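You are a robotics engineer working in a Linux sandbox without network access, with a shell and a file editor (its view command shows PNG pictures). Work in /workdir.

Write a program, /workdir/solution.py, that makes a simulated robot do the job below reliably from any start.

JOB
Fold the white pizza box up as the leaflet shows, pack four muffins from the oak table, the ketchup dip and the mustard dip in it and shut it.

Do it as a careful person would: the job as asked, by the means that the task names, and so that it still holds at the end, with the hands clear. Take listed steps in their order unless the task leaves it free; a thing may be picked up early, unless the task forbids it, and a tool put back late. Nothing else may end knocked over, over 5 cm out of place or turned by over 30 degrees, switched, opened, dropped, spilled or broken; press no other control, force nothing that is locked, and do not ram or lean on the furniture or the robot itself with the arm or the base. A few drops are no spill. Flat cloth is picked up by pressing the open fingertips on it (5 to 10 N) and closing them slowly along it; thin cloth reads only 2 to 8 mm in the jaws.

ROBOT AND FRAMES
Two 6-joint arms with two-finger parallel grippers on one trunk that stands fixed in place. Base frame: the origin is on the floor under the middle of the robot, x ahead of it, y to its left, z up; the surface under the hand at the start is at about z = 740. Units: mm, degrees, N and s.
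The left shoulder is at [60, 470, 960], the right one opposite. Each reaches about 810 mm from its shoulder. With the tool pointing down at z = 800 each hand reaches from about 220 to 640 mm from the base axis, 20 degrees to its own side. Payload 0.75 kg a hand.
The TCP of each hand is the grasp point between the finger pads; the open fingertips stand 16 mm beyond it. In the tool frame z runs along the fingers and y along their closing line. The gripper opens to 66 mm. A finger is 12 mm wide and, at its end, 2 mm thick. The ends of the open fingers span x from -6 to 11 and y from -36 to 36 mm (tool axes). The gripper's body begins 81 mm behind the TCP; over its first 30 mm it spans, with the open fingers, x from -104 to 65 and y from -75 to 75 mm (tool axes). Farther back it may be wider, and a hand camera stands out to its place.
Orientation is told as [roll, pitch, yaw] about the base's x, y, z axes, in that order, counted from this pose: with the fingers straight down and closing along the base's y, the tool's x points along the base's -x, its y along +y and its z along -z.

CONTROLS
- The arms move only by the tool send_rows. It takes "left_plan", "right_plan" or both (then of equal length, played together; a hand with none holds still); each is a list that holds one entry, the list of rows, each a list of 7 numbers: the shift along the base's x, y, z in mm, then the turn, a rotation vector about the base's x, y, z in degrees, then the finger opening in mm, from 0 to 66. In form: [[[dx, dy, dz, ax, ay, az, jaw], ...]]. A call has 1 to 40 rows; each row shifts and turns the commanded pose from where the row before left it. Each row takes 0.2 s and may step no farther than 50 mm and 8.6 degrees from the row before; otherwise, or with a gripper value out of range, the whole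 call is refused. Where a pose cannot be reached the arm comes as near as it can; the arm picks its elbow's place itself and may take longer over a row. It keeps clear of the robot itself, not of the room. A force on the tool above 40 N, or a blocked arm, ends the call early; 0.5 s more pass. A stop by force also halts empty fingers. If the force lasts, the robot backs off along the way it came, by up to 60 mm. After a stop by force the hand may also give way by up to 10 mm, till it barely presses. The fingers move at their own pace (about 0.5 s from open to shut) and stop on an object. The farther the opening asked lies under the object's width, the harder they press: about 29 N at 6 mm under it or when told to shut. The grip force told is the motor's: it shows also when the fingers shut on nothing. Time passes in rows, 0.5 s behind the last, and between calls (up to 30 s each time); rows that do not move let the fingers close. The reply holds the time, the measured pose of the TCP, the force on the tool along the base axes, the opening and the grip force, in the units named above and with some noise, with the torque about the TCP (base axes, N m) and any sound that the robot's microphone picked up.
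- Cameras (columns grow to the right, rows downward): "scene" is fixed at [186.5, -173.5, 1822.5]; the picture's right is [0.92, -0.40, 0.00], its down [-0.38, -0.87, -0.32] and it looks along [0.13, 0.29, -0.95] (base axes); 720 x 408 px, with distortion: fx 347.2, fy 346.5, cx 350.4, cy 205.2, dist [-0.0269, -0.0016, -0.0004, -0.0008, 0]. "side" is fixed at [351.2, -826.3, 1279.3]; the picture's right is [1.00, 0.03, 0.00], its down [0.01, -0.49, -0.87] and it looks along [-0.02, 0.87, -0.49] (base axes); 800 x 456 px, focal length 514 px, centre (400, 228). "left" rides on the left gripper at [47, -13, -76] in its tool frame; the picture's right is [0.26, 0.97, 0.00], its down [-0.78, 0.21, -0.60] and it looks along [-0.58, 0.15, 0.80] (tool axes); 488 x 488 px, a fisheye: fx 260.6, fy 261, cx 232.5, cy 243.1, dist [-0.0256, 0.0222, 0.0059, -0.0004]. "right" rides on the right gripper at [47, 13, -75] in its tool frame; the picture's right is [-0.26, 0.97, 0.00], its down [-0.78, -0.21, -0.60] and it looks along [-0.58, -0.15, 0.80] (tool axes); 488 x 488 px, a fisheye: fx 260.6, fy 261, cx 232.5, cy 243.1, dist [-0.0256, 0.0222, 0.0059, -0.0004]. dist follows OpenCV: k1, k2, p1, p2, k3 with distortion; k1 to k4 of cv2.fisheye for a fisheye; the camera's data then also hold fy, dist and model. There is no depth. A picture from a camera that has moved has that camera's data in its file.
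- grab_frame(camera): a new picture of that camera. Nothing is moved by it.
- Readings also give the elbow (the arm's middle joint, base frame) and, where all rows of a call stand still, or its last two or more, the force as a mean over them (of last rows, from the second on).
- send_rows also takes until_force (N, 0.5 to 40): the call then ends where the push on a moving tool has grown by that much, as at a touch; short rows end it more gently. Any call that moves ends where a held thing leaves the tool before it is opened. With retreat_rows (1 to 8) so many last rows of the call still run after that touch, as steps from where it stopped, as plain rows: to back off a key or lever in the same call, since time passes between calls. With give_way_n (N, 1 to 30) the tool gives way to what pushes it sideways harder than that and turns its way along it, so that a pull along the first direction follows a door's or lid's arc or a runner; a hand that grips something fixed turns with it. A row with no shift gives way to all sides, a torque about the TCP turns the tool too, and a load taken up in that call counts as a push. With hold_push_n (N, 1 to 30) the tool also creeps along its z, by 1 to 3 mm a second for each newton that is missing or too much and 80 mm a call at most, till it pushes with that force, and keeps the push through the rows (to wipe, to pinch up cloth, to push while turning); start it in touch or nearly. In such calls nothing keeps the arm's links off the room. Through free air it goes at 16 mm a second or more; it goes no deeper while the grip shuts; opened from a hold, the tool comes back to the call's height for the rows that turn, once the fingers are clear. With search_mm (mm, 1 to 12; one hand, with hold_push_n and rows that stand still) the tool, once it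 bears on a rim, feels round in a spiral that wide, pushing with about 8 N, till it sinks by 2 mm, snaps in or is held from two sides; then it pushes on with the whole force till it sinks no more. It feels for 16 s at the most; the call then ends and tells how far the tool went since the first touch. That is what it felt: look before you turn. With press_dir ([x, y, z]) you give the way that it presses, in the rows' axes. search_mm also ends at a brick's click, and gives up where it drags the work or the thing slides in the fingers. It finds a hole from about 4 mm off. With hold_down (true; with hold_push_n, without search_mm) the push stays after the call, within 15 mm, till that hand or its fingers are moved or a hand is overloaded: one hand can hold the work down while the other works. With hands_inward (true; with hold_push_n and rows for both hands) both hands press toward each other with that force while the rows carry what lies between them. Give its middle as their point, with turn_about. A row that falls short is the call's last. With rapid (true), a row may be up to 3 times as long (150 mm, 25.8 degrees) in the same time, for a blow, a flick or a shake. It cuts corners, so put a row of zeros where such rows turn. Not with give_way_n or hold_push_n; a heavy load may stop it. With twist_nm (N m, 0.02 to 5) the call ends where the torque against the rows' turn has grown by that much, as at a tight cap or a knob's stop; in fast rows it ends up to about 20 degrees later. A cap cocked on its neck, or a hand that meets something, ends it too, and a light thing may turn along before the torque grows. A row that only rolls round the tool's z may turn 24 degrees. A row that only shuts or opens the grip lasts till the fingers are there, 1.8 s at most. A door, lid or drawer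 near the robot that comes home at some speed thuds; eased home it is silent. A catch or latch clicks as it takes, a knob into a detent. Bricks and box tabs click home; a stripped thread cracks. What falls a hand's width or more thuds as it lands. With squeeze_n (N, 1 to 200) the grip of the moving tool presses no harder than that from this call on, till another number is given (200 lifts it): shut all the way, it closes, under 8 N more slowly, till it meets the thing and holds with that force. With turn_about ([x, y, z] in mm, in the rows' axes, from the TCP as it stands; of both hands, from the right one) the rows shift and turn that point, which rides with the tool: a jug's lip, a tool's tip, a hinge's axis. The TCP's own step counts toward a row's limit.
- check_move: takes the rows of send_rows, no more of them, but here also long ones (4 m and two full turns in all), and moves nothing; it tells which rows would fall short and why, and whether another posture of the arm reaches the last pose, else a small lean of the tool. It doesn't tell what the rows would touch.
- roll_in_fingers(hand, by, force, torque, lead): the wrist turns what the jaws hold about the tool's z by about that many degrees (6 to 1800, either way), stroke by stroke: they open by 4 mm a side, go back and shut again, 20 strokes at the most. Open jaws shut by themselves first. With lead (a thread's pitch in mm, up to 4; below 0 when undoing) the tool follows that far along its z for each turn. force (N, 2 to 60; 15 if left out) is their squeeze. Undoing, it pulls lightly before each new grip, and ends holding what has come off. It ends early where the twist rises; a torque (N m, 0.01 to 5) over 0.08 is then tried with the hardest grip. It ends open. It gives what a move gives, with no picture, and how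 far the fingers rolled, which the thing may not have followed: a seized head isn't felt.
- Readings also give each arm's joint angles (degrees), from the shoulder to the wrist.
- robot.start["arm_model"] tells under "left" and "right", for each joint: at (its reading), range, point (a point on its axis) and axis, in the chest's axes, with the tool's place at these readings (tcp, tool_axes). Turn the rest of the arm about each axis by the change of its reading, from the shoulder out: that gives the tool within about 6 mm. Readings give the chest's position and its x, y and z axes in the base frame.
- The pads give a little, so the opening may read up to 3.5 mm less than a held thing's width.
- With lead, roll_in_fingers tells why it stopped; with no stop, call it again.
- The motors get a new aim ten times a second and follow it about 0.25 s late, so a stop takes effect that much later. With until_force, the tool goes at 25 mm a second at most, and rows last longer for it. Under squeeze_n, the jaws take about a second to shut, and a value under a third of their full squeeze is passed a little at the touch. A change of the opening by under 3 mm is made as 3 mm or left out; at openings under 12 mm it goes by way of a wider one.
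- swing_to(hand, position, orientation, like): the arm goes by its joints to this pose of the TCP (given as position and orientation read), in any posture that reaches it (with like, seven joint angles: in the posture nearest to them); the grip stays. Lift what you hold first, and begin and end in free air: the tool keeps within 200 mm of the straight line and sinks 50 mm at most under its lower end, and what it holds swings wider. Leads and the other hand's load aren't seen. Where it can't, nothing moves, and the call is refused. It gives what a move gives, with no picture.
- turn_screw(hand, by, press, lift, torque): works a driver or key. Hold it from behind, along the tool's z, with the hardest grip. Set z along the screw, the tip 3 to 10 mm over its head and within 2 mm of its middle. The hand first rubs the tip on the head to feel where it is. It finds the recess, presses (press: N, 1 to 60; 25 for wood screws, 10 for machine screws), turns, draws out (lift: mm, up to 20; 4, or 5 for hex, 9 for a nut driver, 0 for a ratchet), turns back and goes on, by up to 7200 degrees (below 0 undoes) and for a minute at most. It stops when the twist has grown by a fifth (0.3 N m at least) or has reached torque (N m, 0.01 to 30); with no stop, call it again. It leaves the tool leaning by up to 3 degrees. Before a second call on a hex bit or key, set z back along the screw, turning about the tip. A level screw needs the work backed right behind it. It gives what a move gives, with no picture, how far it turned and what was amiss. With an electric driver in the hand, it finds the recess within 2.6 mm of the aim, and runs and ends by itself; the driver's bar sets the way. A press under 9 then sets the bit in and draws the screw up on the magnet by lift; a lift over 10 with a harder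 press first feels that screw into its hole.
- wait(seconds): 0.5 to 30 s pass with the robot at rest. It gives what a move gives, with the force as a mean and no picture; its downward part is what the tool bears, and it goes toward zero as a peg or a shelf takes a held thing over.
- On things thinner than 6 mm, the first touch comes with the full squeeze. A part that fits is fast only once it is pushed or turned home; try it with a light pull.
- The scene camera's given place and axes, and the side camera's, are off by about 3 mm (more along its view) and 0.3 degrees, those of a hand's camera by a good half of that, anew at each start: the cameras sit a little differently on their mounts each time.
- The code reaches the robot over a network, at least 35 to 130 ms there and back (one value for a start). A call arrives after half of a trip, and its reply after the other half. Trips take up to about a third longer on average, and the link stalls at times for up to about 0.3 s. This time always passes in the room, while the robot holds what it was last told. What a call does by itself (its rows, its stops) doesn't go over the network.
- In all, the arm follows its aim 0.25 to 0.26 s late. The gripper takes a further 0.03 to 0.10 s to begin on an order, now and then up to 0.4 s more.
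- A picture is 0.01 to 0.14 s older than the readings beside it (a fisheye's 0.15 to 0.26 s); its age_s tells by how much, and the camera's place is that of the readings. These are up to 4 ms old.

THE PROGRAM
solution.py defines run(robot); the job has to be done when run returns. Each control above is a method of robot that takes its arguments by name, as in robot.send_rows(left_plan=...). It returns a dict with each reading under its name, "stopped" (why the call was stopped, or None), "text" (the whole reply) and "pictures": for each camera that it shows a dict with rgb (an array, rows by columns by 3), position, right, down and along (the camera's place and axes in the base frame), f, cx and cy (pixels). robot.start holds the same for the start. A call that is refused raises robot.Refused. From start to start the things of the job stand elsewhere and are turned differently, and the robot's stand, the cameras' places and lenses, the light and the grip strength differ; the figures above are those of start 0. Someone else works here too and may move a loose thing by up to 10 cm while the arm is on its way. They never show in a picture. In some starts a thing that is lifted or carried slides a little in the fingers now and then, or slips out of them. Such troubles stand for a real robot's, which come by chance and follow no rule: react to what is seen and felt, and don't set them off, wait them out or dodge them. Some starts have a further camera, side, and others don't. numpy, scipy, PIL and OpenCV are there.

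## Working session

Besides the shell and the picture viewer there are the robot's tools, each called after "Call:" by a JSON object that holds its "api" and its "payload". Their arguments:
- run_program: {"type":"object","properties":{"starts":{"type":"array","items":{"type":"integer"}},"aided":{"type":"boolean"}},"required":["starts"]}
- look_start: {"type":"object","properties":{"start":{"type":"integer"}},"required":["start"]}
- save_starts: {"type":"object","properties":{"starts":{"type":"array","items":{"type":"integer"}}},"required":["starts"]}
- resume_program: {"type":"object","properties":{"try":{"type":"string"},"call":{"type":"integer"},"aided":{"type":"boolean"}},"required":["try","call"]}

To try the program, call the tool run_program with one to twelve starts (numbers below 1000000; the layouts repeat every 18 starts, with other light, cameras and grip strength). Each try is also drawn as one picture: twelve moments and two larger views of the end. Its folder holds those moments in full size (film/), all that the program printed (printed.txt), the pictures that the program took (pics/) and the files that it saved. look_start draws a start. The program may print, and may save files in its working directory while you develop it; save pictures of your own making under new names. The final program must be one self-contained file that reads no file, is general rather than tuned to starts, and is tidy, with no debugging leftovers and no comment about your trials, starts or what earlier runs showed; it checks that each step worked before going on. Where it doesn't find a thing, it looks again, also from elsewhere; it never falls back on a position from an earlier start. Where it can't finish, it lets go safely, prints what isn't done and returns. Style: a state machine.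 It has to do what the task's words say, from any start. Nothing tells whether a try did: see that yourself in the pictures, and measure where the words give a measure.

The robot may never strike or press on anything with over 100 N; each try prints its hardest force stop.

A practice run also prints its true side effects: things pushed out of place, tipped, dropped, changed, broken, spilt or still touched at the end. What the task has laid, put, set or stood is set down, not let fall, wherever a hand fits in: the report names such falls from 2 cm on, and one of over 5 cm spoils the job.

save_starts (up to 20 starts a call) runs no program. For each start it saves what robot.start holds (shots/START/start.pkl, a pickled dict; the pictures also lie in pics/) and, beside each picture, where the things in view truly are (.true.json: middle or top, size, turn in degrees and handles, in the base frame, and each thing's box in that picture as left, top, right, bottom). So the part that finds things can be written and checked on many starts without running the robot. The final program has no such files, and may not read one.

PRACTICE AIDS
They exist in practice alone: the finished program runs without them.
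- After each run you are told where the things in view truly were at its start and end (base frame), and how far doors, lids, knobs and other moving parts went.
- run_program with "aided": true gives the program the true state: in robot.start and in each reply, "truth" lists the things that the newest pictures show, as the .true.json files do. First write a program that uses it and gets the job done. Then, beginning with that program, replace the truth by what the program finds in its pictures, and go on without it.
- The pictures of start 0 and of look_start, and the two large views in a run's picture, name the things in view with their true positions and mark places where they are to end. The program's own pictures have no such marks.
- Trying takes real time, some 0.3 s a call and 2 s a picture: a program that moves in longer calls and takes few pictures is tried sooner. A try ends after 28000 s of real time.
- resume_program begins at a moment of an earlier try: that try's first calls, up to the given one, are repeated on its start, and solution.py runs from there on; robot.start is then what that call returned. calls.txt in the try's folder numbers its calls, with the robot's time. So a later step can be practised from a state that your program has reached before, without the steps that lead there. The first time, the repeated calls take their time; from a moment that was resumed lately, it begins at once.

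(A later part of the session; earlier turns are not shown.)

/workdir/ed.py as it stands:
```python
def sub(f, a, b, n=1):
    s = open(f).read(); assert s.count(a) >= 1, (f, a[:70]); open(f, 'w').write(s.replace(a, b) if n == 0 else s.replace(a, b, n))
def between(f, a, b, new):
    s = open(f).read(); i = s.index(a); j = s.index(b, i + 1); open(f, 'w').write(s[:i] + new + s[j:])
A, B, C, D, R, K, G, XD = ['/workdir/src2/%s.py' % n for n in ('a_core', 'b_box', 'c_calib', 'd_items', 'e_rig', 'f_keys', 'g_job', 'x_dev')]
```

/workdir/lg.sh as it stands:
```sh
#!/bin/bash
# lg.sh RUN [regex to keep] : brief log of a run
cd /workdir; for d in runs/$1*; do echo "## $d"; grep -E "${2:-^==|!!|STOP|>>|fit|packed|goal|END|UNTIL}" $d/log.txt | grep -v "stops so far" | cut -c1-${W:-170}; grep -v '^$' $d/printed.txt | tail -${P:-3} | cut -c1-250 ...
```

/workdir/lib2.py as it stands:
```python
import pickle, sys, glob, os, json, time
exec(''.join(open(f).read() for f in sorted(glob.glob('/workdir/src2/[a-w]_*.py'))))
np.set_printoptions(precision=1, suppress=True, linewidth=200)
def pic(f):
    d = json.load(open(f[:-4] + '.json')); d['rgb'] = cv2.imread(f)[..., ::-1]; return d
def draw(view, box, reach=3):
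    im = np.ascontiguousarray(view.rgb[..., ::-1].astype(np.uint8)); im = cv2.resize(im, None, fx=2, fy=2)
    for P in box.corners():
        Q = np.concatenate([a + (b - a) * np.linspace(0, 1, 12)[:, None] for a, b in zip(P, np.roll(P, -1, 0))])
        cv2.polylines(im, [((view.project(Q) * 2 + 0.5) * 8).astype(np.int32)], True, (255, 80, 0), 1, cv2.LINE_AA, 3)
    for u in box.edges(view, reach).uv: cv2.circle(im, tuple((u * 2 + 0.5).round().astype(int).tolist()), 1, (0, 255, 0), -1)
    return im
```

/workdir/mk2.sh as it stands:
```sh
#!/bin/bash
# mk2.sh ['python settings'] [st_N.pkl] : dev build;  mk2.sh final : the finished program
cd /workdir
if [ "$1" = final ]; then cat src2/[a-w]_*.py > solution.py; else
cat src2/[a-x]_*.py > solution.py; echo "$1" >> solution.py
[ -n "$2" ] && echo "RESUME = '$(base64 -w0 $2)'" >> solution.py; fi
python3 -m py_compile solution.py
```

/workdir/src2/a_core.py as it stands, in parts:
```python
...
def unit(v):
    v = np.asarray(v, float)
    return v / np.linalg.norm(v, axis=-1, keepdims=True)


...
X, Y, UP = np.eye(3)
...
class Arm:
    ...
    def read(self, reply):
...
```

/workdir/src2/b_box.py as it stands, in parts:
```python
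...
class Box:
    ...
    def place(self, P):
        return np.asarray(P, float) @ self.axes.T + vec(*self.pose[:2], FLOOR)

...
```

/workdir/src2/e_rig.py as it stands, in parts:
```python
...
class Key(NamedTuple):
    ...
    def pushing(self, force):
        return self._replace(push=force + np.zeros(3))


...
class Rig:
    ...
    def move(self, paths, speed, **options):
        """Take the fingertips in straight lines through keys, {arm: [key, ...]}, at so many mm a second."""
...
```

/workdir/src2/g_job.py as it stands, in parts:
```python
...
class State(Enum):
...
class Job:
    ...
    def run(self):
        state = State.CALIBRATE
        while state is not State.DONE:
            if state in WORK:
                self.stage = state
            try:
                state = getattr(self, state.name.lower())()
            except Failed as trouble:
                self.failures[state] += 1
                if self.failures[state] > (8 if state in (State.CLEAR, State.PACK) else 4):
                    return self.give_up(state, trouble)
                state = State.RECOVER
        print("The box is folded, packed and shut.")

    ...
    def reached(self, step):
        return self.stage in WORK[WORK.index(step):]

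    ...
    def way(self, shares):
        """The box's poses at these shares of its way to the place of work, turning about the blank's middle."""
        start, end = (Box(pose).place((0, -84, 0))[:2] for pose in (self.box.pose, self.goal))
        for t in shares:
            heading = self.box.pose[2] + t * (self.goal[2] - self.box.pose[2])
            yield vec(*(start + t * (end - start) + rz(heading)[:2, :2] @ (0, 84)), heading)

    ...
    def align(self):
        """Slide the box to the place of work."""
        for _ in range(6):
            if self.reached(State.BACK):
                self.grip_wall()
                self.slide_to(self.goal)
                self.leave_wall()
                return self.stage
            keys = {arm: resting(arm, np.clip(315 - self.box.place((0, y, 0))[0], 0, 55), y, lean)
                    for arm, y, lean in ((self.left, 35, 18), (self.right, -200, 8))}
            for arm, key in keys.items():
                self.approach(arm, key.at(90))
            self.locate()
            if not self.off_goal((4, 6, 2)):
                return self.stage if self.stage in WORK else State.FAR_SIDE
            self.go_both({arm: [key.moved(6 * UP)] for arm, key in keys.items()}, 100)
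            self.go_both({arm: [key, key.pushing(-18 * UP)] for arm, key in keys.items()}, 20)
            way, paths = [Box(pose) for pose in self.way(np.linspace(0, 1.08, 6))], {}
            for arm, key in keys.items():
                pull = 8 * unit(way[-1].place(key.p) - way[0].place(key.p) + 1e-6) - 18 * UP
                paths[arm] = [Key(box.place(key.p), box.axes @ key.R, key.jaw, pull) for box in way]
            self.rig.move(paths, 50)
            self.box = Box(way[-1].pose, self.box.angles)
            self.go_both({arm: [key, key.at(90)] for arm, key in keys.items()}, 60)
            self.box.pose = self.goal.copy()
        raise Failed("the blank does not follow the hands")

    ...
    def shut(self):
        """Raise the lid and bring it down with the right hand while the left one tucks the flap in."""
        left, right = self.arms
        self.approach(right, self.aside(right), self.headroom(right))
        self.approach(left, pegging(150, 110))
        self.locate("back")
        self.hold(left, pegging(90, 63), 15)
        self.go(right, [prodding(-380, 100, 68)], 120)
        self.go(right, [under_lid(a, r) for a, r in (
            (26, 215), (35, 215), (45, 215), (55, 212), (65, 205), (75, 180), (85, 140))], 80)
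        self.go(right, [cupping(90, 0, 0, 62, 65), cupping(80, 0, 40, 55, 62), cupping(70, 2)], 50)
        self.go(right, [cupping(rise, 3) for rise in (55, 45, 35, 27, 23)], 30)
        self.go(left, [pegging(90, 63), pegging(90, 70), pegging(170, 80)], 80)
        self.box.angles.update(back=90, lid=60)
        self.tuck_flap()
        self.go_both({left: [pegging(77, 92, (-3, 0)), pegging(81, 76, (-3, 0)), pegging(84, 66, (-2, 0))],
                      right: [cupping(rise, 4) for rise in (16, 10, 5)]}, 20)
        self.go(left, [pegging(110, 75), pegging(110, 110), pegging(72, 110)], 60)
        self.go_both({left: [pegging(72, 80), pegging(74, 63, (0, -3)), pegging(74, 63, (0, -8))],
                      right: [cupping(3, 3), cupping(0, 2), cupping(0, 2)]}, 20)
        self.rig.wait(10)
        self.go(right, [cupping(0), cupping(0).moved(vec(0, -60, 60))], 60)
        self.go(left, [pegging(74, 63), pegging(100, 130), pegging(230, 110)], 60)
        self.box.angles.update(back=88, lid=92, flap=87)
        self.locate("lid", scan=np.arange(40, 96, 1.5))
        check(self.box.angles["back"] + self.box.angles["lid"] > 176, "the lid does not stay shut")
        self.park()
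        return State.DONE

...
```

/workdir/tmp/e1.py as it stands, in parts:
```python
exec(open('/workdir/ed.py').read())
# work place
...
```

Call:
{"api": "run_program", "payload": {"starts": [13,8,15,11], "aided": true}}

```text
start 13: the program ran to its end; ended at 1030 s after 458 calls; force stops 1, the hardest at 40 N; side effects: none; picture: runs/071_start13/film.png
truly, at the start (base frame, mm): white pizza box middle [332.0, 71.0, 741.0], turned 159.0 degrees; muffin middle [538.0, 335.0, 756.0], turned 98.0 degrees; white pizza box inside top [332.0, 69.0, 743.0], turned 159.0 degrees; muffin middle [426.0, 337.0, 756.0], turned 51.0 degrees; muffin middle [331.0, 352.0, 756.0], turned -3.0 degrees; muffin middle [257.0, 330.0, 756.0], turned -13.0 degrees; ketchup dip middle [346.0, -394.0, 755.0], turned 49.0 degrees; mustard dip middle [468.0, -444.0, 755.0], turned 124.0 degrees; white pizza box back wall middle [288.0, -46.0, 741.0], turned to -0.0 degrees (shut 90.0, open 0.0); white pizza box lid middle [246.0, -159.0, 741.0], turned to 0.0 degrees (shut 90.0, open 0.0); white pizza box left back ear middle [402.0, -86.0, 741.0], turned to 0.0 degrees (shut 90.0, open 0.0); white pizza box right back ear middle [177.0, -2.0, 741.0], turned to 0.0 degrees (shut 90.0, open 0.0); white pizza box inner wall middle [399.0, 248.0, 741.0], turned to -0.0 degrees (shut 90.0, open 0.0); white pizza box wall top middle [387.0, 218.0, 741.0], turned to -0.0 degrees (shut 90.0, open 0.0); white pizza box left lid wing middle [347.0, -201.0, 741.0], turned to 0.0 degrees (shut 90.0, open 0.0); white pizza box right lid wing middle [142.0, -124.0, 741.0], turned to 0.0 degrees (shut 90.0, open 0.0)
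truly, at the end (base frame, mm): white pizza box middle [384.0, 21.0, 741.0], turned -177.0 degrees; muffin middle [436.0, 58.0, 759.0], turned 117.0 degrees; white pizza box inside top [384.0, 19.0, 743.0], turned -177.0 degrees; muffin middle [384.0, 56.0, 759.0], turned 75.0 degrees; muffin middle [332.0, -14.0, 759.0], turned 24.0 degrees; muffin middle [329.0, 52.0, 759.0], turned 26.0 degrees; ketchup dip middle [385.0, -15.0, 758.0], turned 37.0 degrees; mustard dip middle [440.0, -11.0, 758.0], turned 123.0 degrees; spindle middle [475.0, -880.0, 824.0], turned -90.0 degrees; spindle holder middle [475.0, -880.0, 754.0], turned -90.0 degrees
truly, parts that move: white pizza box back wall turns from 90 (shut) to 0 (open) degrees: -0 at the start, -1.7 to 90.4 on the way, 87.8 at the end; white pizza box lid turns from 90 (shut) to 0 (open) degrees: 0 at the start, -3.9 to 93.4 on the way, 93.4 at the end; white pizza box left back ear turns from 90 (shut) to 0 (open) degrees: 0 at the start, -16.2 to 149 on the way, 89.5 at the end; white pizza box right back ear turns from 90 (shut) to 0 (open) degrees: 0 at the start, -24.1 to 148.8 on the way, 89.5 at the end; white pizza box inner wall turns from 90 (shut) to 0 (open) degrees: -0 at the start, -0 to 109.7 on the way, 89.6 at the end; white pizza box wall top turns from 90 (shut) to 0 (open) degrees: -0 at the start, -0 to 96.8 on the way, 89.7 at the end; white pizza box left lid wing turns from 90 (shut) to 0 (open) degrees: 0 at the start, 0 to 146.2 on the way, 88.2 at the end; white pizza box right lid wing turns from 90 (shut) to 0 (open) degrees: 0 at the start, 0 to 146.1 on the way, 88.2 at the end
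The box is folded, packed and shut.

start 8: the program ran to its end; ended at 1133 s after 574 calls; force stops 2, the hardest at 40 N; side effects: none; picture: runs/071_start8/film.png
truly, at the start (base frame, mm): white pizza box middle [405.0, -1.0, 741.0], turned 140.0 degrees; muffin middle [349.0, 233.0, 756.0], turned 25.0 degrees; white pizza box inside top [404.0, -2.0, 743.0], turned 140.0 degrees; muffin middle [549.0, 245.0, 756.0], turned 92.0 degrees; muffin middle [445.0, 265.0, 756.0], turned 67.0 degrees; muffin middle [242.0, 238.0, 756.0], turned -39.0 degrees; ketchup dip middle [500.0, -440.0, 755.0], turned -43.0 degrees; mustard dip middle [482.0, -595.0, 755.0], turned -84.0 degrees; white pizza box back wall middle [325.0, -97.0, 741.0], turned to -0.0 degrees (shut 90.0, open 0.0); white pizza box right side middle [312.0, 76.0, 741.0], turned to 0.0 degrees (shut 90.0, open 0.0); white pizza box lid middle [249.0, -190.0, 741.0], turned to 0.0 degrees (shut 90.0, open 0.0); white pizza box left back ear middle [419.0, -172.0, 741.0], turned to 0.0 degrees (shut 90.0, open 0.0); white pizza box right front ear middle [391.0, 170.0, 741.0], turned to -0.0 degrees (shut 90.0, open 0.0); white pizza box left lid wing middle [331.0, -263.0, 741.0], turned to 0.0 degrees (shut 90.0, open 0.0); white pizza box right back ear middle [234.0, -19.0, 741.0], turned to 0.0 degrees (shut 90.0, open 0.0); white pizza box right lid wing middle [162.0, -123.0, 741.0], turned to 0.0 degrees (shut 90.0, open 0.0)
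truly, at the end (base frame, mm): white pizza box middle [379.0, 22.0, 741.0], turned -177.0 degrees; muffin middle [326.0, -12.0, 759.0], turned 67.0 degrees; white pizza box inside top [379.0, 21.0, 743.0], turned -177.0 degrees; muffin middle [377.0, 57.0, 759.0], turned 99.0 degrees; muffin middle [433.0, 60.0, 759.0], turned 120.0 degrees; muffin middle [323.0, 55.0, 759.0], turned -13.0 degrees; ketchup dip middle [435.0, -9.0, 758.0], turned -44.0 degrees; mustard dip middle [379.0, -11.0, 758.0], turned -65.0 degrees
truly, parts that move: white pizza box back wall turns from 90 (shut) to 0 (open) degrees: -0 at the start, -2.7 to 90.4 on the way, 88.1 at the end; white pizza box right side turns from 90 (shut) to 0 (open) degrees: 0 at the start, 0 to 144.8 on the way, 89.4 at the end; white pizza box lid turns from 90 (shut) to 0 (open) degrees: 0 at the start, -4.1 to 93 on the way, 93 at the end; white pizza box left back ear turns from 90 (shut) to 0 (open) degrees: 0 at the start, -20.3 to 150 on the way, 89.5 at the end; white pizza box right front ear turns from 90 (shut) to 0 (open) degrees: -0 at the start, -23.7 to 149 on the way, 89.6 at the end; white pizza box left lid wing turns from 90 (shut) to 0 (open) degrees: 0 at the start, -0.3 to 147.3 on the way, 88.2 at the end; white pizza box right back ear turns from 90 (shut) to 0 (open) degrees: 0 at the start, -23.6 to 149.4 on the way, 89.8 at the end; white pizza box right lid wing turns from 90 (shut) to 0 (open) degrees: 0 at the start, -0.1 to 146.7 on the way, 88.2 at the end
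The box is folded, packed and shut.

start 15: the program ran to its end; ended at 999 s after 451 calls; force stops 0; side effects: none; picture: runs/071_start15/film.png
truly, at the start (base frame, mm): white pizza box middle [422.0, -30.0, 741.0], turned -173.0 degrees; muffin middle [662.0, 255.0, 756.0], turned 113.0 degrees; white pizza box inside top [422.0, -31.0, 743.0], turned -173.0 degrees; muffin middle [457.0, 275.0, 756.0], turned 17.0 degrees; muffin middle [367.0, 313.0, 756.0], turned -43.0 degrees; muffin middle [585.0, 175.0, 756.0], turned 77.0 degrees; ketchup dip middle [619.0, -491.0, 755.0], turned -178.0 degrees; mustard dip middle [541.0, -443.0, 755.0], turned 104.0 degrees; white pizza box right back ear middle [317.0, -165.0, 741.0], turned to 0.0 degrees (shut 90.0, open 0.0); white pizza box right side middle [303.0, -44.0, 741.0], turned to 0.0 degrees (shut 90.0, open 0.0); white pizza box back wall middle [437.0, -154.0, 741.0], turned to -0.0 degrees (shut 90.0, open 0.0); white pizza box right lid wing middle [342.0, -290.0, 741.0], turned to 0.0 degrees (shut 90.0, open 0.0); white pizza box lid middle [451.0, -273.0, 741.0], turned to 0.0 degrees (shut 90.0, open 0.0); white pizza box right front ear middle [289.0, 78.0, 741.0], turned to -0.0 degrees (shut 90.0, open 0.0); white pizza box left back ear middle [556.0, -138.0, 741.0], turned to 0.0 degrees (shut 90.0, open 0.0); white pizza box front wall middle [408.0, 95.0, 741.0], turned to -0.0 degrees (shut 90.0, open 0.0)
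truly, at the end (base frame, mm): white pizza box middle [380.0, 27.0, 741.0], turned -177.0 degrees; muffin middle [379.0, 64.0, 759.0], turned 109.0 degrees; white pizza box inside top [380.0, 26.0, 743.0], turned -177.0 degrees; muffin middle [330.0, -7.0, 759.0], turned 47.0 degrees; muffin middle [434.0, 65.0, 759.0], turned 135.0 degrees; muffin middle [324.0, 60.0, 759.0], turned -12.0 degrees; ketchup dip middle [437.0, -3.0, 758.0], turned -173.0 degrees; mustard dip middle [382.0, -8.0, 758.0], turned 110.0 degrees
truly, parts that move: white pizza box right back ear turns from 90 (shut) to 0 (open) degrees: 0 at the start, -24.6 to 149 on the way, 89.5 at the end; white pizza box right side turns from 90 (shut) to 0 (open) degrees: 0 at the start, 0 to 145.2 on the way, 89.5 at the end; white pizza box back wall turns from 90 (shut) to 0 (open) degrees: -0 at the start, -2.2 to 90.4 on the way, 87.8 at the end; white pizza box right lid wing turns from 90 (shut) to 0 (open) degrees: 0 at the start, 0 to 147.6 on the way, 88.2 at the end; white pizza box lid turns from 90 (shut) to 0 (open) degrees: 0 at the start, -3.4 to 93.3 on the way, 93.3 at the end; white pizza box right front ear turns from 90 (shut) to 0 (open) degrees: -0 at the start, -24.6 to 149.5 on the way, 89.6 at the end; white pizza box left back ear turns from 90 (shut) to 0 (open) degrees: 0 at the start, -15 to 149.5 on the way, 89.5 at the end; white pizza box front wall turns from 90 (shut) to 0 (open) degrees: -0 at the start, -0.1 to 90.4 on the way, 89.5 at the end
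The box is folded, packed and shut.

start 11: the program ran to its end; ended at 1066 s after 497 calls; force stops 0; side effects: none; picture: runs/071_start11/film.png
truly, at the start (base frame, mm): white pizza box middle [459.0, -15.0, 741.0], turned -170.0 degrees; muffin middle [497.0, 273.0, 756.0], turned 61.0 degrees; white pizza box inside top [460.0, -17.0, 743.0], turned -170.0 degrees; muffin middle [684.0, 236.0, 756.0], turned 75.0 degrees; muffin middle [301.0, 244.0, 756.0], turned -57.0 degrees; muffin middle [381.0, 267.0, 756.0], turned 14.0 degrees; ketchup dip middle [300.0, -363.0, 755.0], turned 75.0 degrees; mustard dip middle [444.0, -500.0, 755.0], turned -125.0 degrees; white pizza box right front ear middle [320.0, 85.0, 741.0], turned to -0.0 degrees (shut 90.0, open 0.0); white pizza box right back ear middle [363.0, -157.0, 741.0], turned to 0.0 degrees (shut 90.0, open 0.0); white pizza box wall top middle [432.0, 140.0, 741.0], turned to -0.0 degrees (shut 90.0, open 0.0); white pizza box right side middle [341.0, -36.0, 741.0], turned to 0.0 degrees (shut 90.0, open 0.0); white pizza box front wall middle [438.0, 108.0, 741.0], turned to -0.0 degrees (shut 90.0, open 0.0); white pizza box inner wall middle [427.0, 171.0, 741.0], turned to -0.0 degrees (shut 90.0, open 0.0); white pizza box back wall middle [481.0, -138.0, 741.0], turned to -0.0 degrees (shut 90.0, open 0.0); white pizza box right lid wing middle [395.0, -279.0, 741.0], turned to 0.0 degrees (shut 90.0, open 0.0)
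truly, at the end (base frame, mm): white pizza box middle [384.0, 25.0, 741.0], turned -176.0 degrees; muffin middle [383.0, 59.0, 759.0], turned 89.0 degrees; white pizza box inside top [384.0, 24.0, 743.0], turned -176.0 degrees; muffin middle [334.0, -10.0, 759.0], turned 51.0 degrees; muffin middle [328.0, 56.0, 759.0], turned -8.0 degrees; muffin middle [434.0, 65.0, 759.0], turned 100.0 degrees; ketchup dip middle [386.0, -9.0, 758.0], turned 46.0 degrees; mustard dip middle [443.0, -5.0, 758.0], turned -117.0 degrees
truly, parts that move: white pizza box right front ear turns from 90 (shut) to 0 (open) degrees: -0 at the start, -20.2 to 149.2 on the way, 89.6 at the end; white pizza box right back ear turns from 90 (shut) to 0 (open) degrees: 0 at the start, -20.2 to 148.9 on the way, 89.5 at the end; white pizza box wall top turns from 90 (shut) to 0 (open) degrees: -0 at the start, -0 to 97.4 on the way, 90.6 at the end; white pizza box right side turns from 90 (shut) to 0 (open) degrees: 0 at the start, 0 to 143.6 on the way, 89.5 at the end; white pizza box front wall turns from 90 (shut) to 0 (open) degrees: -0 at the start, -0.1 to 90.5 on the way, 89.5 at the end; white pizza box inner wall turns from 90 (shut) to 0 (open) degrees: -0 at the start, -0 to 109.4 on the way, 88.7 at the end; white pizza box back wall turns from 90 (shut) to 0 (open) degrees: -0 at the start, -2.3 to 90.4 on the way, 87.8 at the end; white pizza box right lid wing turns from 90 (shut) to 0 (open) degrees: 0 at the start, -0.3 to 147.7 on the way, 88.2 at the end
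The box is folded, packed and shut.
```

```bash
cd /workdir
cp -r src2 tmp/src2_071; for s in 13 8 15 11; do P=0 ./lg.sh 071_start$s '!!|STOP|>>|END' | cut -c1-190; awk '/== SHUT/{f=1} f' runs/071_start$s/log.txt | grep -E "fit|flap=|lid=" | sed 's/.*F\[[^]]*\]//' | tr '\n' ';' | cut -c1-700; echo; done
```

```text
## runs/071_start13
 STOP 62 stopped in row 10 (right hand): the force on the tool passed its limit at 40 N (the readings are from after the stop); the commanded pose is now the m
!! FAILED 62 stopped in row 10 (right hand): the force on the tool passed its limit at 40 N (the readings are from after the stop); the commanded pose is now the measured
 >> 229 heard: click, click
END 458 1030 s; real 628 [('muff', 56, 35, 16, 0), ('muff', 4, 36, 16, 0), ('muff', -52, -31, 16, 0), ('muff', -52, 35, 16, 0), ('ketc', 1, -35, 15, 0), ('must', 56, -34,
 fit 431 [381.6 18.6 3.4] d [-1.4 -1.4 0.4] back 17.9/17.7 170/202 287/329 339/357; lid=5; back=90 lid=18; lid=67; fit 441 [382 19.5 3.8] d [-1 -0.5 0.8] lid 67.3/67.1 108/124 219/243; flap=113; fit 446 [382.7 18.9 3.2] d [-1.3 -1.1 0.2] lid 67.8/67.6 121/163 168/239; back=87 flap=106 box [384 21 3 0]; lid=89 flap=90; flap=87; lid=93; fit 456 [382.4 20 3.2] d [-1.6 -1 0.2] lid 92.3/93.4 174/217 89/178 192/219;

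## runs/071_start8
 STOP 77 stopped in row 20 (right hand): the force on the tool passed its limit at 40 N (the readings are from after the stop); the commanded pose is now the m
!! FAILED 77 stopped in row 20 (right hand): the force on the tool passed its limit at 40 N (the readings are from after the stop); the commanded pose is now the measured
 STOP 100 stopped in row 5 (right hand): the force on the tool passed its limit at 40 N (the readings are from after the stop); the commanded pose is now the me
!! FAILED 100 stopped in row 5 (right hand): the force on the tool passed its limit at 40 N (the readings are from after the stop); the commanded pose is now the measured
!! FAILED 206 the side slipped off the finger 
 >> 343 heard: click, click
END 574 1133 s; real 702 [('muff', -54, -34, 16, 0), ('muff', 1, 32, 16, 0), ('muff', 57, 32, 16, 0), ('muff', -53, 33, 16, 0), ('ketc', 55, -37, 15, 0), ('must', -1, -36
 fit 547 [376.8 22.7 3.1] d [-0.2 2.7 0.1] back 18.0/18.1 183/206 271/324 344/369; lid=5; back=90 lid=20; lid=68 flap=72 box [378 21 3 0]; fit 557 [377.8 24.2 3.6] d [-0.2 3.2 0.6] lid 67.9/67.8 119/126 211/239; flap=111; fit 562 [378.3 24.4 3.6] d [0.3 3.4 0.6] lid 68.6/68.2 147/161 149/237; back=87 flap=108; lid=91 flap=89; flap=87; lid=93; fit 572 [377.9 25 3.1] d [-1.1 3 0.1] lid 90.5/93.0 162/225 131/232 193/246;

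## runs/071_start15
 >> 216 heard: click, click
END 451 999 s; real 612 [('muff', 2, 39, 16, 0), ('muff', -50, -30, 16, 0), ('muff', 57, 38, 16, 0), ('muff', -53, 37, 16, 0), ('ketc', 57, -30, 15, 0), ('must', 2, -33, 
 fit 424 [376.5 24.3 3 ] d [-1.5 -1.7 -0 ] back 17.5/18.3 170/202 262/332 357/374; lid=5; back=90 lid=19; lid=69 flap=70; fit 434 [377.7 25.2 2.8] d [-1.3 -1.8 -0.2] lid 68.7/68.9 103/121 232/258; lid=70 flap=111; fit 439 [377.4 25.2 3.2] d [-1.6 -1.8 0.2] lid 70.1/70.4 153/158 184/262; back=87 flap=103 box [380 27 3 0]; lid=91 flap=88; flap=87; lid=93; fit 449 [378.7 25 2.1] d [-1.3 -2 -0.9] lid 90.7/93.3 151/217 116/226 186/242;

## runs/071_start11
 >> 246 heard: click, click
!! FAILED 350 the ketchup is gone from its place 
END 497 1066 s; real 661 [('muff', 5, 37, 16, 0), ('muff', -48, -29, 16, 0), ('muff', -50, 37, 16, 0), ('muff', 56, 40, 16, 0), ('ketc', 4, -31, 15, 0), ('must', 61, -30,
 fit 470 [379.6 19.7 3.7] d [-4.4 -3.3 -0.3] back 18.3/17.8 173/203 270/329 262/367; lid=5 inner=89; back=90 lid=18 rim=90; lid=66; fit 480 [379.2 21 3.4] d [-3.8 -3 -0.6] lid 66.0/66.0 106/131 144/243; flap=114; fit 485 [379.1 20.8 3.9] d [-4.9 -3.2 -0.1] lid 66.6/66.6 151/165 94/241; back=87 flap=108; lid=87 flap=91; flap=87; lid=94; fit 495 [380.1 21.7 3.5] d [-3.9 -3.3 -0.5] lid 90.6/93.6 176/224 122/224 128/231;
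```

```bash
cd /workdir && awk '/== ALIGN/{f=1} /== FAR_SIDE/{f=0} f' runs/071_start13/log.txt | grep -vE "L11(7|8)|goal" | cut -c1-170 | head -32;  awk '/== ALIGN/{f=1} /== FAR_SIDE/{f=0} f' runs/071_start8/log.txt | grep -vE "goal" | grep -E "fit|STOP| r .* l | l .* r " | cut -c1-170 | head -30; awk '/== NEAR_SIDE/{f=1} /== BACK_EARS/{f=0} f' runs/071_start8/log.txt | cut -c1-170 | head -16
```

```text
== ALIGN call 51 t 96 
 fit 59 [330.9 70.3 -20.5] d [-1.1 -0.7 0.5] 149/158 173/175 205/406
 STOP 62 stopped in row 10 (right hand): the force on the tool passed its limit at 40 N (the readings are from after the stop); the commanded pose is now the m
!! FAILED 62 stopped in row 10 (right hand): the force on the tool passed its limit at 40 N (the readings are from after the stop); the commanded pose is now the measured
== RECOVER call 62 t 114 
 fit 71 [351.7 51.6 -14.3] d [-1.3 -0.4 -0.3] 363/438
== SURVEY call 71 t 127 
== CLEAR call 74 t 129 
== ALIGN call 74 t 129 
 fit 82 [351.8 51.5 -14.3] d [-1.2 -0.5 -0.3] 166/173 182/185 241/409
 fit 94 [399.6 9.1 -0.4] d [-1.4 -0.9 -0.4] 173/174 196/198 306/329
 fit 74 [405 2 -39.2] d [0 3 0.8] 163/164 174/184 255/398
 75 L1176 l [-0 35 9] off [-1.5 0.9 0.9] w50.8 f0 F[4 -0 3] r [36 -200 8] off [0.8 -0.1 0.6] w49.9 f0 F[0 4 3] 
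 76 L1177 l [0 35 3] off [-2.9 1.1 -0.6] w50.5 f0 F[-10 -1 21] r [36 -200 2] off [0.6 -0.3 -1.3] w49.9 f0 F[1 5 19] 
 STOP 77 stopped in row 20 (right hand): the force on the tool passed its limit at 40 N (the readings are from after the stop); the commanded pose is now the m
 77 L1182 l [-27 32 3] off [-4.7 4.9 1.1] w50.8 f0 F[-10 0 1] r [158 -117 2] off [-21.5 -24.1 -0.8] w49.6 f0 F[2 6 5] box [412 8 -16 0]
 fit 86 [413.2 10.5 -15.6] d [0.2 3.5 0.4] 434/438
 fit 97 [413.2 10.2 -15.6] d [0.2 3.2 0.4] 186/187 200/202 324/359
 98 L1176 l [-0 35 9] off [-0.9 1.5 -1.8] w50.8 f0 F[4 -2 2] r [0 -200 8] off [0.6 -0.5 0.6] w49.9 f0 F[2 3 3] 
 99 L1177 l [0 35 3] off [-1.5 1.9 -0.8] w50.5 f0 F[-0 -1 25] r [-0 -200 2] off [-0.4 -1.3 -1.4] w49.9 f0 F[3 5 23] 
 STOP 100 stopped in row 5 (right hand): the force on the tool passed its limit at 40 N (the readings are from after the stop); the commanded pose is now the me
 100 L1182 l [-18 31 3] off [12.1 4.5 2.6] w50.8 f0 F[-11 6 0] r [51 -194 2] off [-48.6 -8.1 -1 ] w49.6 f0 F[-1 -2 4] 
 fit 109 [414.5 9.8 -14.6] d [0.5 2.8 0.4] 434/438
 fit 120 [414.4 9.5 -14.5] d [0.4 2.5 0.5] 187/188 204/206 329/367
 121 L1176 l [0 35 9] off [-2.1 0.4 0.6] w50.8 f0 F[4 -2 3] r [0 -200 8] off [0.8 -0.7 -0.6] w51.1 f0 F[2 2 3] 
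 122 L1177 l [0 35 3] off [-2.5 1.1 -0.6] w50.8 f0 F[3 -2 24] r [0 -200 2] off [-0.8 -1.4 -1.1] w51.1 f0 F[3 3 17] 
 123 L1182 l [-18 32 3] off [-7.8 -0.7 -0.4] w51.1 f1 F[13 -4 9] r [45 -195 2] off [-1.1 -2.5 -1.2] w49.3 f0 F[-15 -9 21] box [413 7 -11 0]
 124 L1184 l [-0 35 90] off [1.9 1.3 2.2] w50.8 f0 F[-2 1 -6] r [0 -200 90] off [-1 -0.1 1.6] w51.1 f0 F[-1 -1 -7] 
 fit 132 [414.1 9.5 -10.4] d [0.1 2.5 0.6] 175/176 181/183 345/375
 133 L1176 l [0 35 9] off [0.3 1.7 -0.5] w50.8 f0 F[-11 7 3] r [-0 -200 8] off [-1.3 0.6 -0 ] w51.1 f0 F[1 3 3] 
 134 L1177 l [0 35 3] off [0.3 1.8 -0.8] w50.5 f0 F[14 -9 21] r [0 -200 2] off [-1.9 -0.2 -1.1] w51.1 f0 F[1 1 23] 
 135 L1182 l [-16 33 3] off [-7.6 1.2 -0.5] w51.5 f2 F[16 -5 10] r [30 -197 2] off [-1.6 -1.8 -1.1] w49.3 f0 F[-16 -10 21] box [412 7 -6 0]
 136 L1184 l [-0 35 90] off [1.3 0.5 2 ] w50.8 f0 F[-1 1 -5] r [-0 -200 90] off [-1.1 0.1 1.6] w51.1 f0 F[-1 -1 -5] 
 fit 144 [412.8 9.7 -5.3] d [0.8 2.7 0.7] 178/179 197/202 351/373
 145 L1176 l [0 35 9] off [-0.3 1.4 -1.4] w50.8 f0 F[-10 8 3] r [0 -200 8] off [-1 -0.4 0 ] w51.1 f0 F[-0 -0 3] 
 146 L1177 l [0 35 3] off [1.7 0.7 -0.6] w50.5 f0 F[7 -7 21] r [-0 -200 2] off [-1.7 -0.7 -1.3] w50.8 f0 F[2 1 28] 
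 147 L1182 l [-11 34 3] off [-6.6 2 -0.5] w50.8 f1 F[14 -6 11] r [12 -199 2] off [-2.3 -2 -1.2] w49.6 f0 F[-18 -8 21] box [410 8 -3 0]
 148 L1184 l [-0 35 90] off [1.4 1 0.5] w50.8 f0 F[-2 1 -5] r [0 -200 90] off [-0.7 1.2 0.5] w51.1 f0 F[-1 -2 -6] 
 fit 156 [410.9 10.6 -2.2] d [-0.1 2.6 -0.2] 182/183 203/207 353/371
 157 L1176 l [0 35 9] off [-0.6 1.3 -0.1] w50.8 f0 F[-7 8 2] r [0 -200 8] off [-0.4 -0.1 -0 ] w51.1 f0 F[2 1 3] 
 158 L1177 l [0 35 3] off [1.2 0.6 -0.6] w50.5 f0 F[7 -9 19] r [-0 -200 2] off [-1 -0.1 -1.1] w51.1 f0 F[8 5 21] 
== NEAR_SIDE call 192 t 304 
 193 L1215 r [-123 0 95] off [-1.1 -1 0.2] w60.5 f0 F[6 12 -3] 
 195 L1216 l [35 10 95] off [-1.4 -0.5 2.7] w49.6 f0 F[12 -10 -2] earFb=-20
 197 L1217 
 fit 200 [407.1 7.9 -0.5] d [0.1 2.9 0.5] sideN 0.4/0.1 180/180 105/119 295/346
 201 L1218 l [35 10 10] off [-2 2.2 -2.9] w49.6 f0 F[-4 4 4] 
 202 L1218 l [35 10 4] off [-0 0.8 -0.6] w49.6 f0 F[7 -6 26] 
 203 L1225 r [-123 0 9] off [-0.3 -1.1 0.3] w60.5 f0 F[2 2 3] 
 204 L1226 r [-123 0 2] off [-0.9 -1.7 -0.1] w60.5 f0 F[-1 -3 11] 
 205 L1227 l [35 10 4] off [-0.3 1 -0.7] w49.3 f0 F[16 -8 25] r [-119 0 2] off [3.8 -2.5 -0.3] w63.2 f8 F[-23 -10 4] 
 206 L1228 l [35 10 4] off [-1.1 1.7 -0.6] w49.6 f0 F[9 -2 26] r [-109 -0 35] off [28.1 -15 -4.3] w60.5 f0 F[-2 -1 -5] 
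!! FAILED 206 the side slipped off the finger 
== RECOVER call 206 t 322 
 207 L1189 l [35 10 4] off [0.8 0.4 3.2] w63.5 f0 F[-2 1 -4] sideF=88
 208 L1189 l [35 51 84] off [2.1 0.3 2.8] w63.5 f0 F[10 -9 -4] 
 209 L1189 l [35 51 150] off [1.1 1.3 0.4] w63.5 f0 F[-2 1 -6] 
```

```bash
cd /workdir && awk '/== NEAR_SIDE/{n++} /== BACK_EARS/{n=0} n==2' runs/071_start8/log.txt | cut -c1-170 | head -16; echo; for r in 070_start9 070_start12 070_start16 071_start13 071_start15 071_start11 071_start8; do echo $r; grep -E "\[-?(119|109) -?[0-9]+ -?[0-9]+\] off" runs/$r/log.txt | head -6 | sed -E 's/ L[0-9]+//' | cut -c1-150; done
```

```text
== NEAR_SIDE call 226 t 351 
 227 L1215 r [-123 -0 95] off [-0.3 -1.9 -0.2] w58.3 f0 F[-4 -10 1] 
 229 L1216 l [35 10 95] off [-0.4 1.4 -2.4] w51.8 f0 F[-11 8 0] 
 231 L1217 
 fit 234 [408.1 7.5 -0.8] d [0.1 2.5 0.2] sideN 0.5/0.5 149/185 102/115 303/342
 235 L1218 l [35 10 10] off [-1.3 1.1 -0.8] w51.8 f0 F[3 -2 2] 
 236 L1218 l [35 10 4] off [-1.4 1.5 -0.8] w51.1 f0 F[7 -7 25] box [409 4 -1 0]
 237 L1225 r [-123 0 9] off [-1.4 -1 0.3] w58.3 f0 F[1 3 3] 
 238 L1226 r [-123 0 2] off [-2 -1.5 -0.2] w58.3 f0 F[1 1 14] 
 239 L1227 l [35 10 4] off [-1.4 1.6 -0.8] w51.1 f0 F[21 -12 26] r [-119 0 2] off [3 -3.4 -0.4] w61.1 f9 F[-21 -10 4] 
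 240 L1228 l [35 10 4] off [-1.5 1.7 -0.8] w51.5 f0 F[19 -11 25] r [-109 0 35] off [1.3 -3.7 -2.6] w60.5 f7 F[-17 -1 -1] sideN=33
 241 L1230 l [35 10 4] off [-1.6 1.8 -0.7] w51.5 f0 F[1 -3 22] r [-126 0 26] off [0.3 -0.5 1.2] w58.3 f0 F[6 11 -4] sideN=13
 242 L1232 r [-125 -70 4] off [1.1 -0.7 0.5] w58.3 f0 F[4 9 -5] 
 243 L1233 r [-40 -70 31] off [0.3 0 0.7] w30.1 f1 F[-9 -3 11] earNb=-13 sideN=142 earNf=-13
 244 L1234 earNb=-24 sideN=145 earNf=-24
 245 L1235 r [-97 -70 97] off [-0.6 0.3 1.5] w49.9 f0 F[-0 -1 -5] earNb=-10 sideN=86

070_start9
 110 l [119 40 3] off [-2.3 1.7 0.6] w62.7 f7 F[26 -2 13] r [-45 30 4] off [-2.2 -0.8 -2 ] w50.1 f0 F[-8 4 22] 
 111 l [109 40 36] off [-1.3 1.7 -1.5] w62.7 f7 F[26 -8 1] r [-45 30 4] off [-2.9 -1.2 -1.9] w50.1 f0 F[-5 7 22] sideF=33
 134 l [35 10 4] off [-1.4 0.9 -0.2] w49.8 f0 F[13 -6 24] r [-119 0 2] off [3.1 -2.1 -0.4] w63.7 f9 F[-22 -11 5] 
 135 l [35 10 4] off [-1.4 1 -0.2] w49.7 f0 F[11 -4 24] r [-109 0 35] off [-1.1 -2.6 -7.3] w62.9 f8 F[-16 1 -3] sideN=28
070_start12
 93 l [119 40 3] off [-1.8 0.6 0.5] w61.6 f7 F[27 -5 13] r [-45 30 4] off [-1.1 -1 -1.7] w49.2 f0 F[-5 4 23] 
 94 l [109 40 36] off [-1.8 1.7 -1.3] w62.8 f7 F[28 -8 2] r [-45 30 4] off [-1.5 -1 -1.5] w49.2 f0 F[-6 1 25] sideF=34
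 117 l [35 10 4] off [-2.9 3.8 -1.1] w50.0 f0 F[10 -2 26] r [-119 0 2] off [3.9 -2 -0.8] w63.6 f10 F[-19 -6 4] 
 118 l [35 10 4] off [-3.2 3.9 -1 ] w50.4 f2 F[8 -0 25] r [-109 0 35] off [1.5 -2.4 -3.6] w62.8 f7 F[-16 1 -2] sideN=33
070_start16
 105 l [119 40 3] off [-1.2 1.1 -0.6] w62.8 f8 F[27 -6 11] r [-45 30 4] off [0.3 -2.3 -1.1] w50.0 f0 F[-10 -1 22] 
 106 l [109 40 36] off [-2.5 1.9 0.4] w62.4 f7 F[26 -7 1] r [-45 30 4] off [-1.6 -2.4 -1.6] w50.0 f1 F[-6 3 25] sideF=36
 129 l [35 10 4] off [-1 2.1 -1.2] w49.6 f0 F[15 -5 27] r [-119 -0 2] off [3.2 -2.4 -0.8] w62.4 f8 F[-20 -6 4] 
 130 l [35 10 4] off [-1.1 2.4 -1.1] w49.6 f0 F[14 -6 26] r [-109 -0 35] off [1.1 -2.5 -3.3] w62.0 f7 F[-17 1 -1] sideN=33
 448 l [-109 347 6] off [-0.9 0.3 -0 ] w66.0 f0 F[1 -1 4] 
 449 l [-109 347 6] off [-2 1.6 -1.4] w36.0 f9 F[-2 1 4] 
071_start13
 107 l [119 55 3] off [-3.1 0.9 0.1] w63.4 f7 F[13 5 11] r [-55 35 4] off [-1.6 -2.1 -1.9] w49.9 f0 F[-5 7 22] 
 108 l [109 55 36] off [-2.6 1.8 -1 ] w63.7 f7 F[28 -8 1] r [-55 35 4] off [-1.8 -1.7 -2 ] w49.9 f0 F[-3 8 24] sideF=34
 131 l [35 10 4] off [-1.7 0.7 -1 ] w49.4 f0 F[15 -7 25] r [-119 -0 2] off [2.9 -1.9 -0.5] w64.7 f10 F[-23 -9 6] 
 132 l [35 10 4] off [-1.8 1 -0.9] w49.1 f0 F[9 -3 23] r [-109 -0 35] off [0.3 -2 -3.1] w63.4 f7 F[-16 0 -2] sideN=33
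 411 l [-109 315 51] off [-0.2 0.6 -0.1] w66.0 f0 F[2 -1 5] 
 415 l [-109 316 6] off [0.2 -0.1 0.2] w66.0 f0 F[3 -1 4] 
071_start15
 95 l [119 55 3] off [-1.4 1.2 -0.3] w63.4 f8 F[18 2 14] r [-55 35 4] off [-0.8 -0.7 -0.5] w48.8 f0 F[-5 8 22] 
 96 l [109 55 36] off [-2.3 2.1 0.1] w63.4 f8 F[25 -6 0] r [-55 35 4] off [-1.9 -0.7 -0.6] w48.8 f0 F[-3 8 24] sideF=36
 119 l [35 10 4] off [-1.6 1.2 -1.2] w50.2 f0 F[19 -11 25] r [-119 0 2] off [4.2 -2.3 -1.7] w63.4 f8 F[-19 -4 0] 
 120 l [35 10 4] off [-2.2 1.9 -1.1] w50.4 f0 F[4 2 23] r [-109 0 35] off [1.4 -2.5 -4.8] w62.8 f7 F[-15 1 -3] sideN=32
071_start11
 64 l [-109 280 51] off [0.1 1.8 0.4] w65.9 f0 F[3 -2 4] 
 123 l [119 55 3] off [-1.8 1 0.3] w61.3 f8 F[5 11 12] r [-55 35 4] off [-0.5 -2.2 -2.2] w49.1 f0 F[-9 0 21] 
 124 l [109 55 36] off [-2.4 2.5 -0.1] w61.0 f7 F[29 -8 2] r [-55 35 4] off [-1.3 -2.1 -2.2] w49.1 f0 F[-1 8 24] sideF=35
 147 l [35 10 4] off [-1.1 2.2 -0.9] w50.1 f0 F[15 -6 29] r [-119 -0 2] off [2.6 -3.5 -0.5] w62.4 f9 F[-23 -11 2] 
 148 l [35 10 4] off [-1.1 2.3 -0.7] w50.1 f0 F[12 -4 23] r [-109 -0 35] off [-1.8 -3.5 -7.3] w62.4 f8 F[-15 1 -3] sideN=28
071_start8
 181 l [119 55 3] off [-1.7 0.6 0.1] w62.0 f7 F[20 -0 11] r [-55 35 4] off [-0.4 -0.2 -0.9] w50.8 f0 F[-5 7 22] 
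 182 l [109 55 36] off [-2.9 1.2 0.2] w62.0 f7 F[28 -8 2] r [-55 35 4] off [-1.7 -0.7 -1 ] w50.8 f0 F[-0 13 23] sideF=35 box [408 6 -1 0]
 205 l [35 10 4] off [-0.3 1 -0.7] w49.3 f0 F[16 -8 25] r [-119 0 2] off [3.8 -2.5 -0.3] w63.2 f8 F[-23 -10 4] 
 206 l [35 10 4] off [-1.1 1.7 -0.6] w49.6 f0 F[9 -2 26] r [-109 -0 35] off [28.1 -15 -4.3] w60.5 f0 F[-2 -1 -5] 
 210 r [-109 0 35] off [-1.1 1.6 3.5] w63.5 f0 F[2 5 -5] 
 239 l [35 10 4] off [-1.4 1.6 -0.8] w51.1 f0 F[21 -12 26] r [-119 0 2] off [3 -3.4 -0.4] w61.1 f9 F[-21 -10 4] 
```

```bash
cd /workdir && cat > tmp/e2.py <<'E'
exec(open('/workdir/ed.py').read())
sub(G, "        for _ in range(6):\n            if self.reached(State.BACK):", "        for overshoot in (1.08, 1.25, 1.5, 1.7, 1.7, 1.7, 1.7):\n            if self.reached(State.BACK):")
sub(G, "np.linspace(0, 1.08, 6)", "np.linspace(0, overshoot, 6)")
sub(G, "key.pushing(-18 * UP)] for arm, key in keys.items()}, 20)", "key.pushing(-16 * UP)] for arm, key in keys.items()}, 20)")
sub(G, "pull = 8 * unit(way[-1].place(key.p) - way[0].place(key.p) + 1e-6) - 18 * UP", "pull = 7 * unit(way[-1].place(key.p) - way[0].place(key.p) + 1e-6) - 16 * UP")
sub(G, "self.rig.move(paths, 50)", "self.rig.move(paths, 40)")
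sub(G, "for rise in (55, 45, 35, 27, 23)]", "for rise in (55, 45, 35, 29, 25)]")
sub(G, "(8 if state in (State.CLEAR, State.PACK) else 4)", "(8 if state in (State.CLEAR, State.ALIGN, State.PACK) else 4)")
E
python3 tmp/e2.py && python3 mock2.py 400 | tail -1 && ./mk2.sh 'VERBOSE = [s.name for s in State]' && python3 smoke.py 2>&1 | tail -1 | cut -c1-100
```

```text
400.0 0 0 DONE 193 629
Could not find the muffins and the dips: not found: ketchup. Not done: fold up the far side, fold up
```

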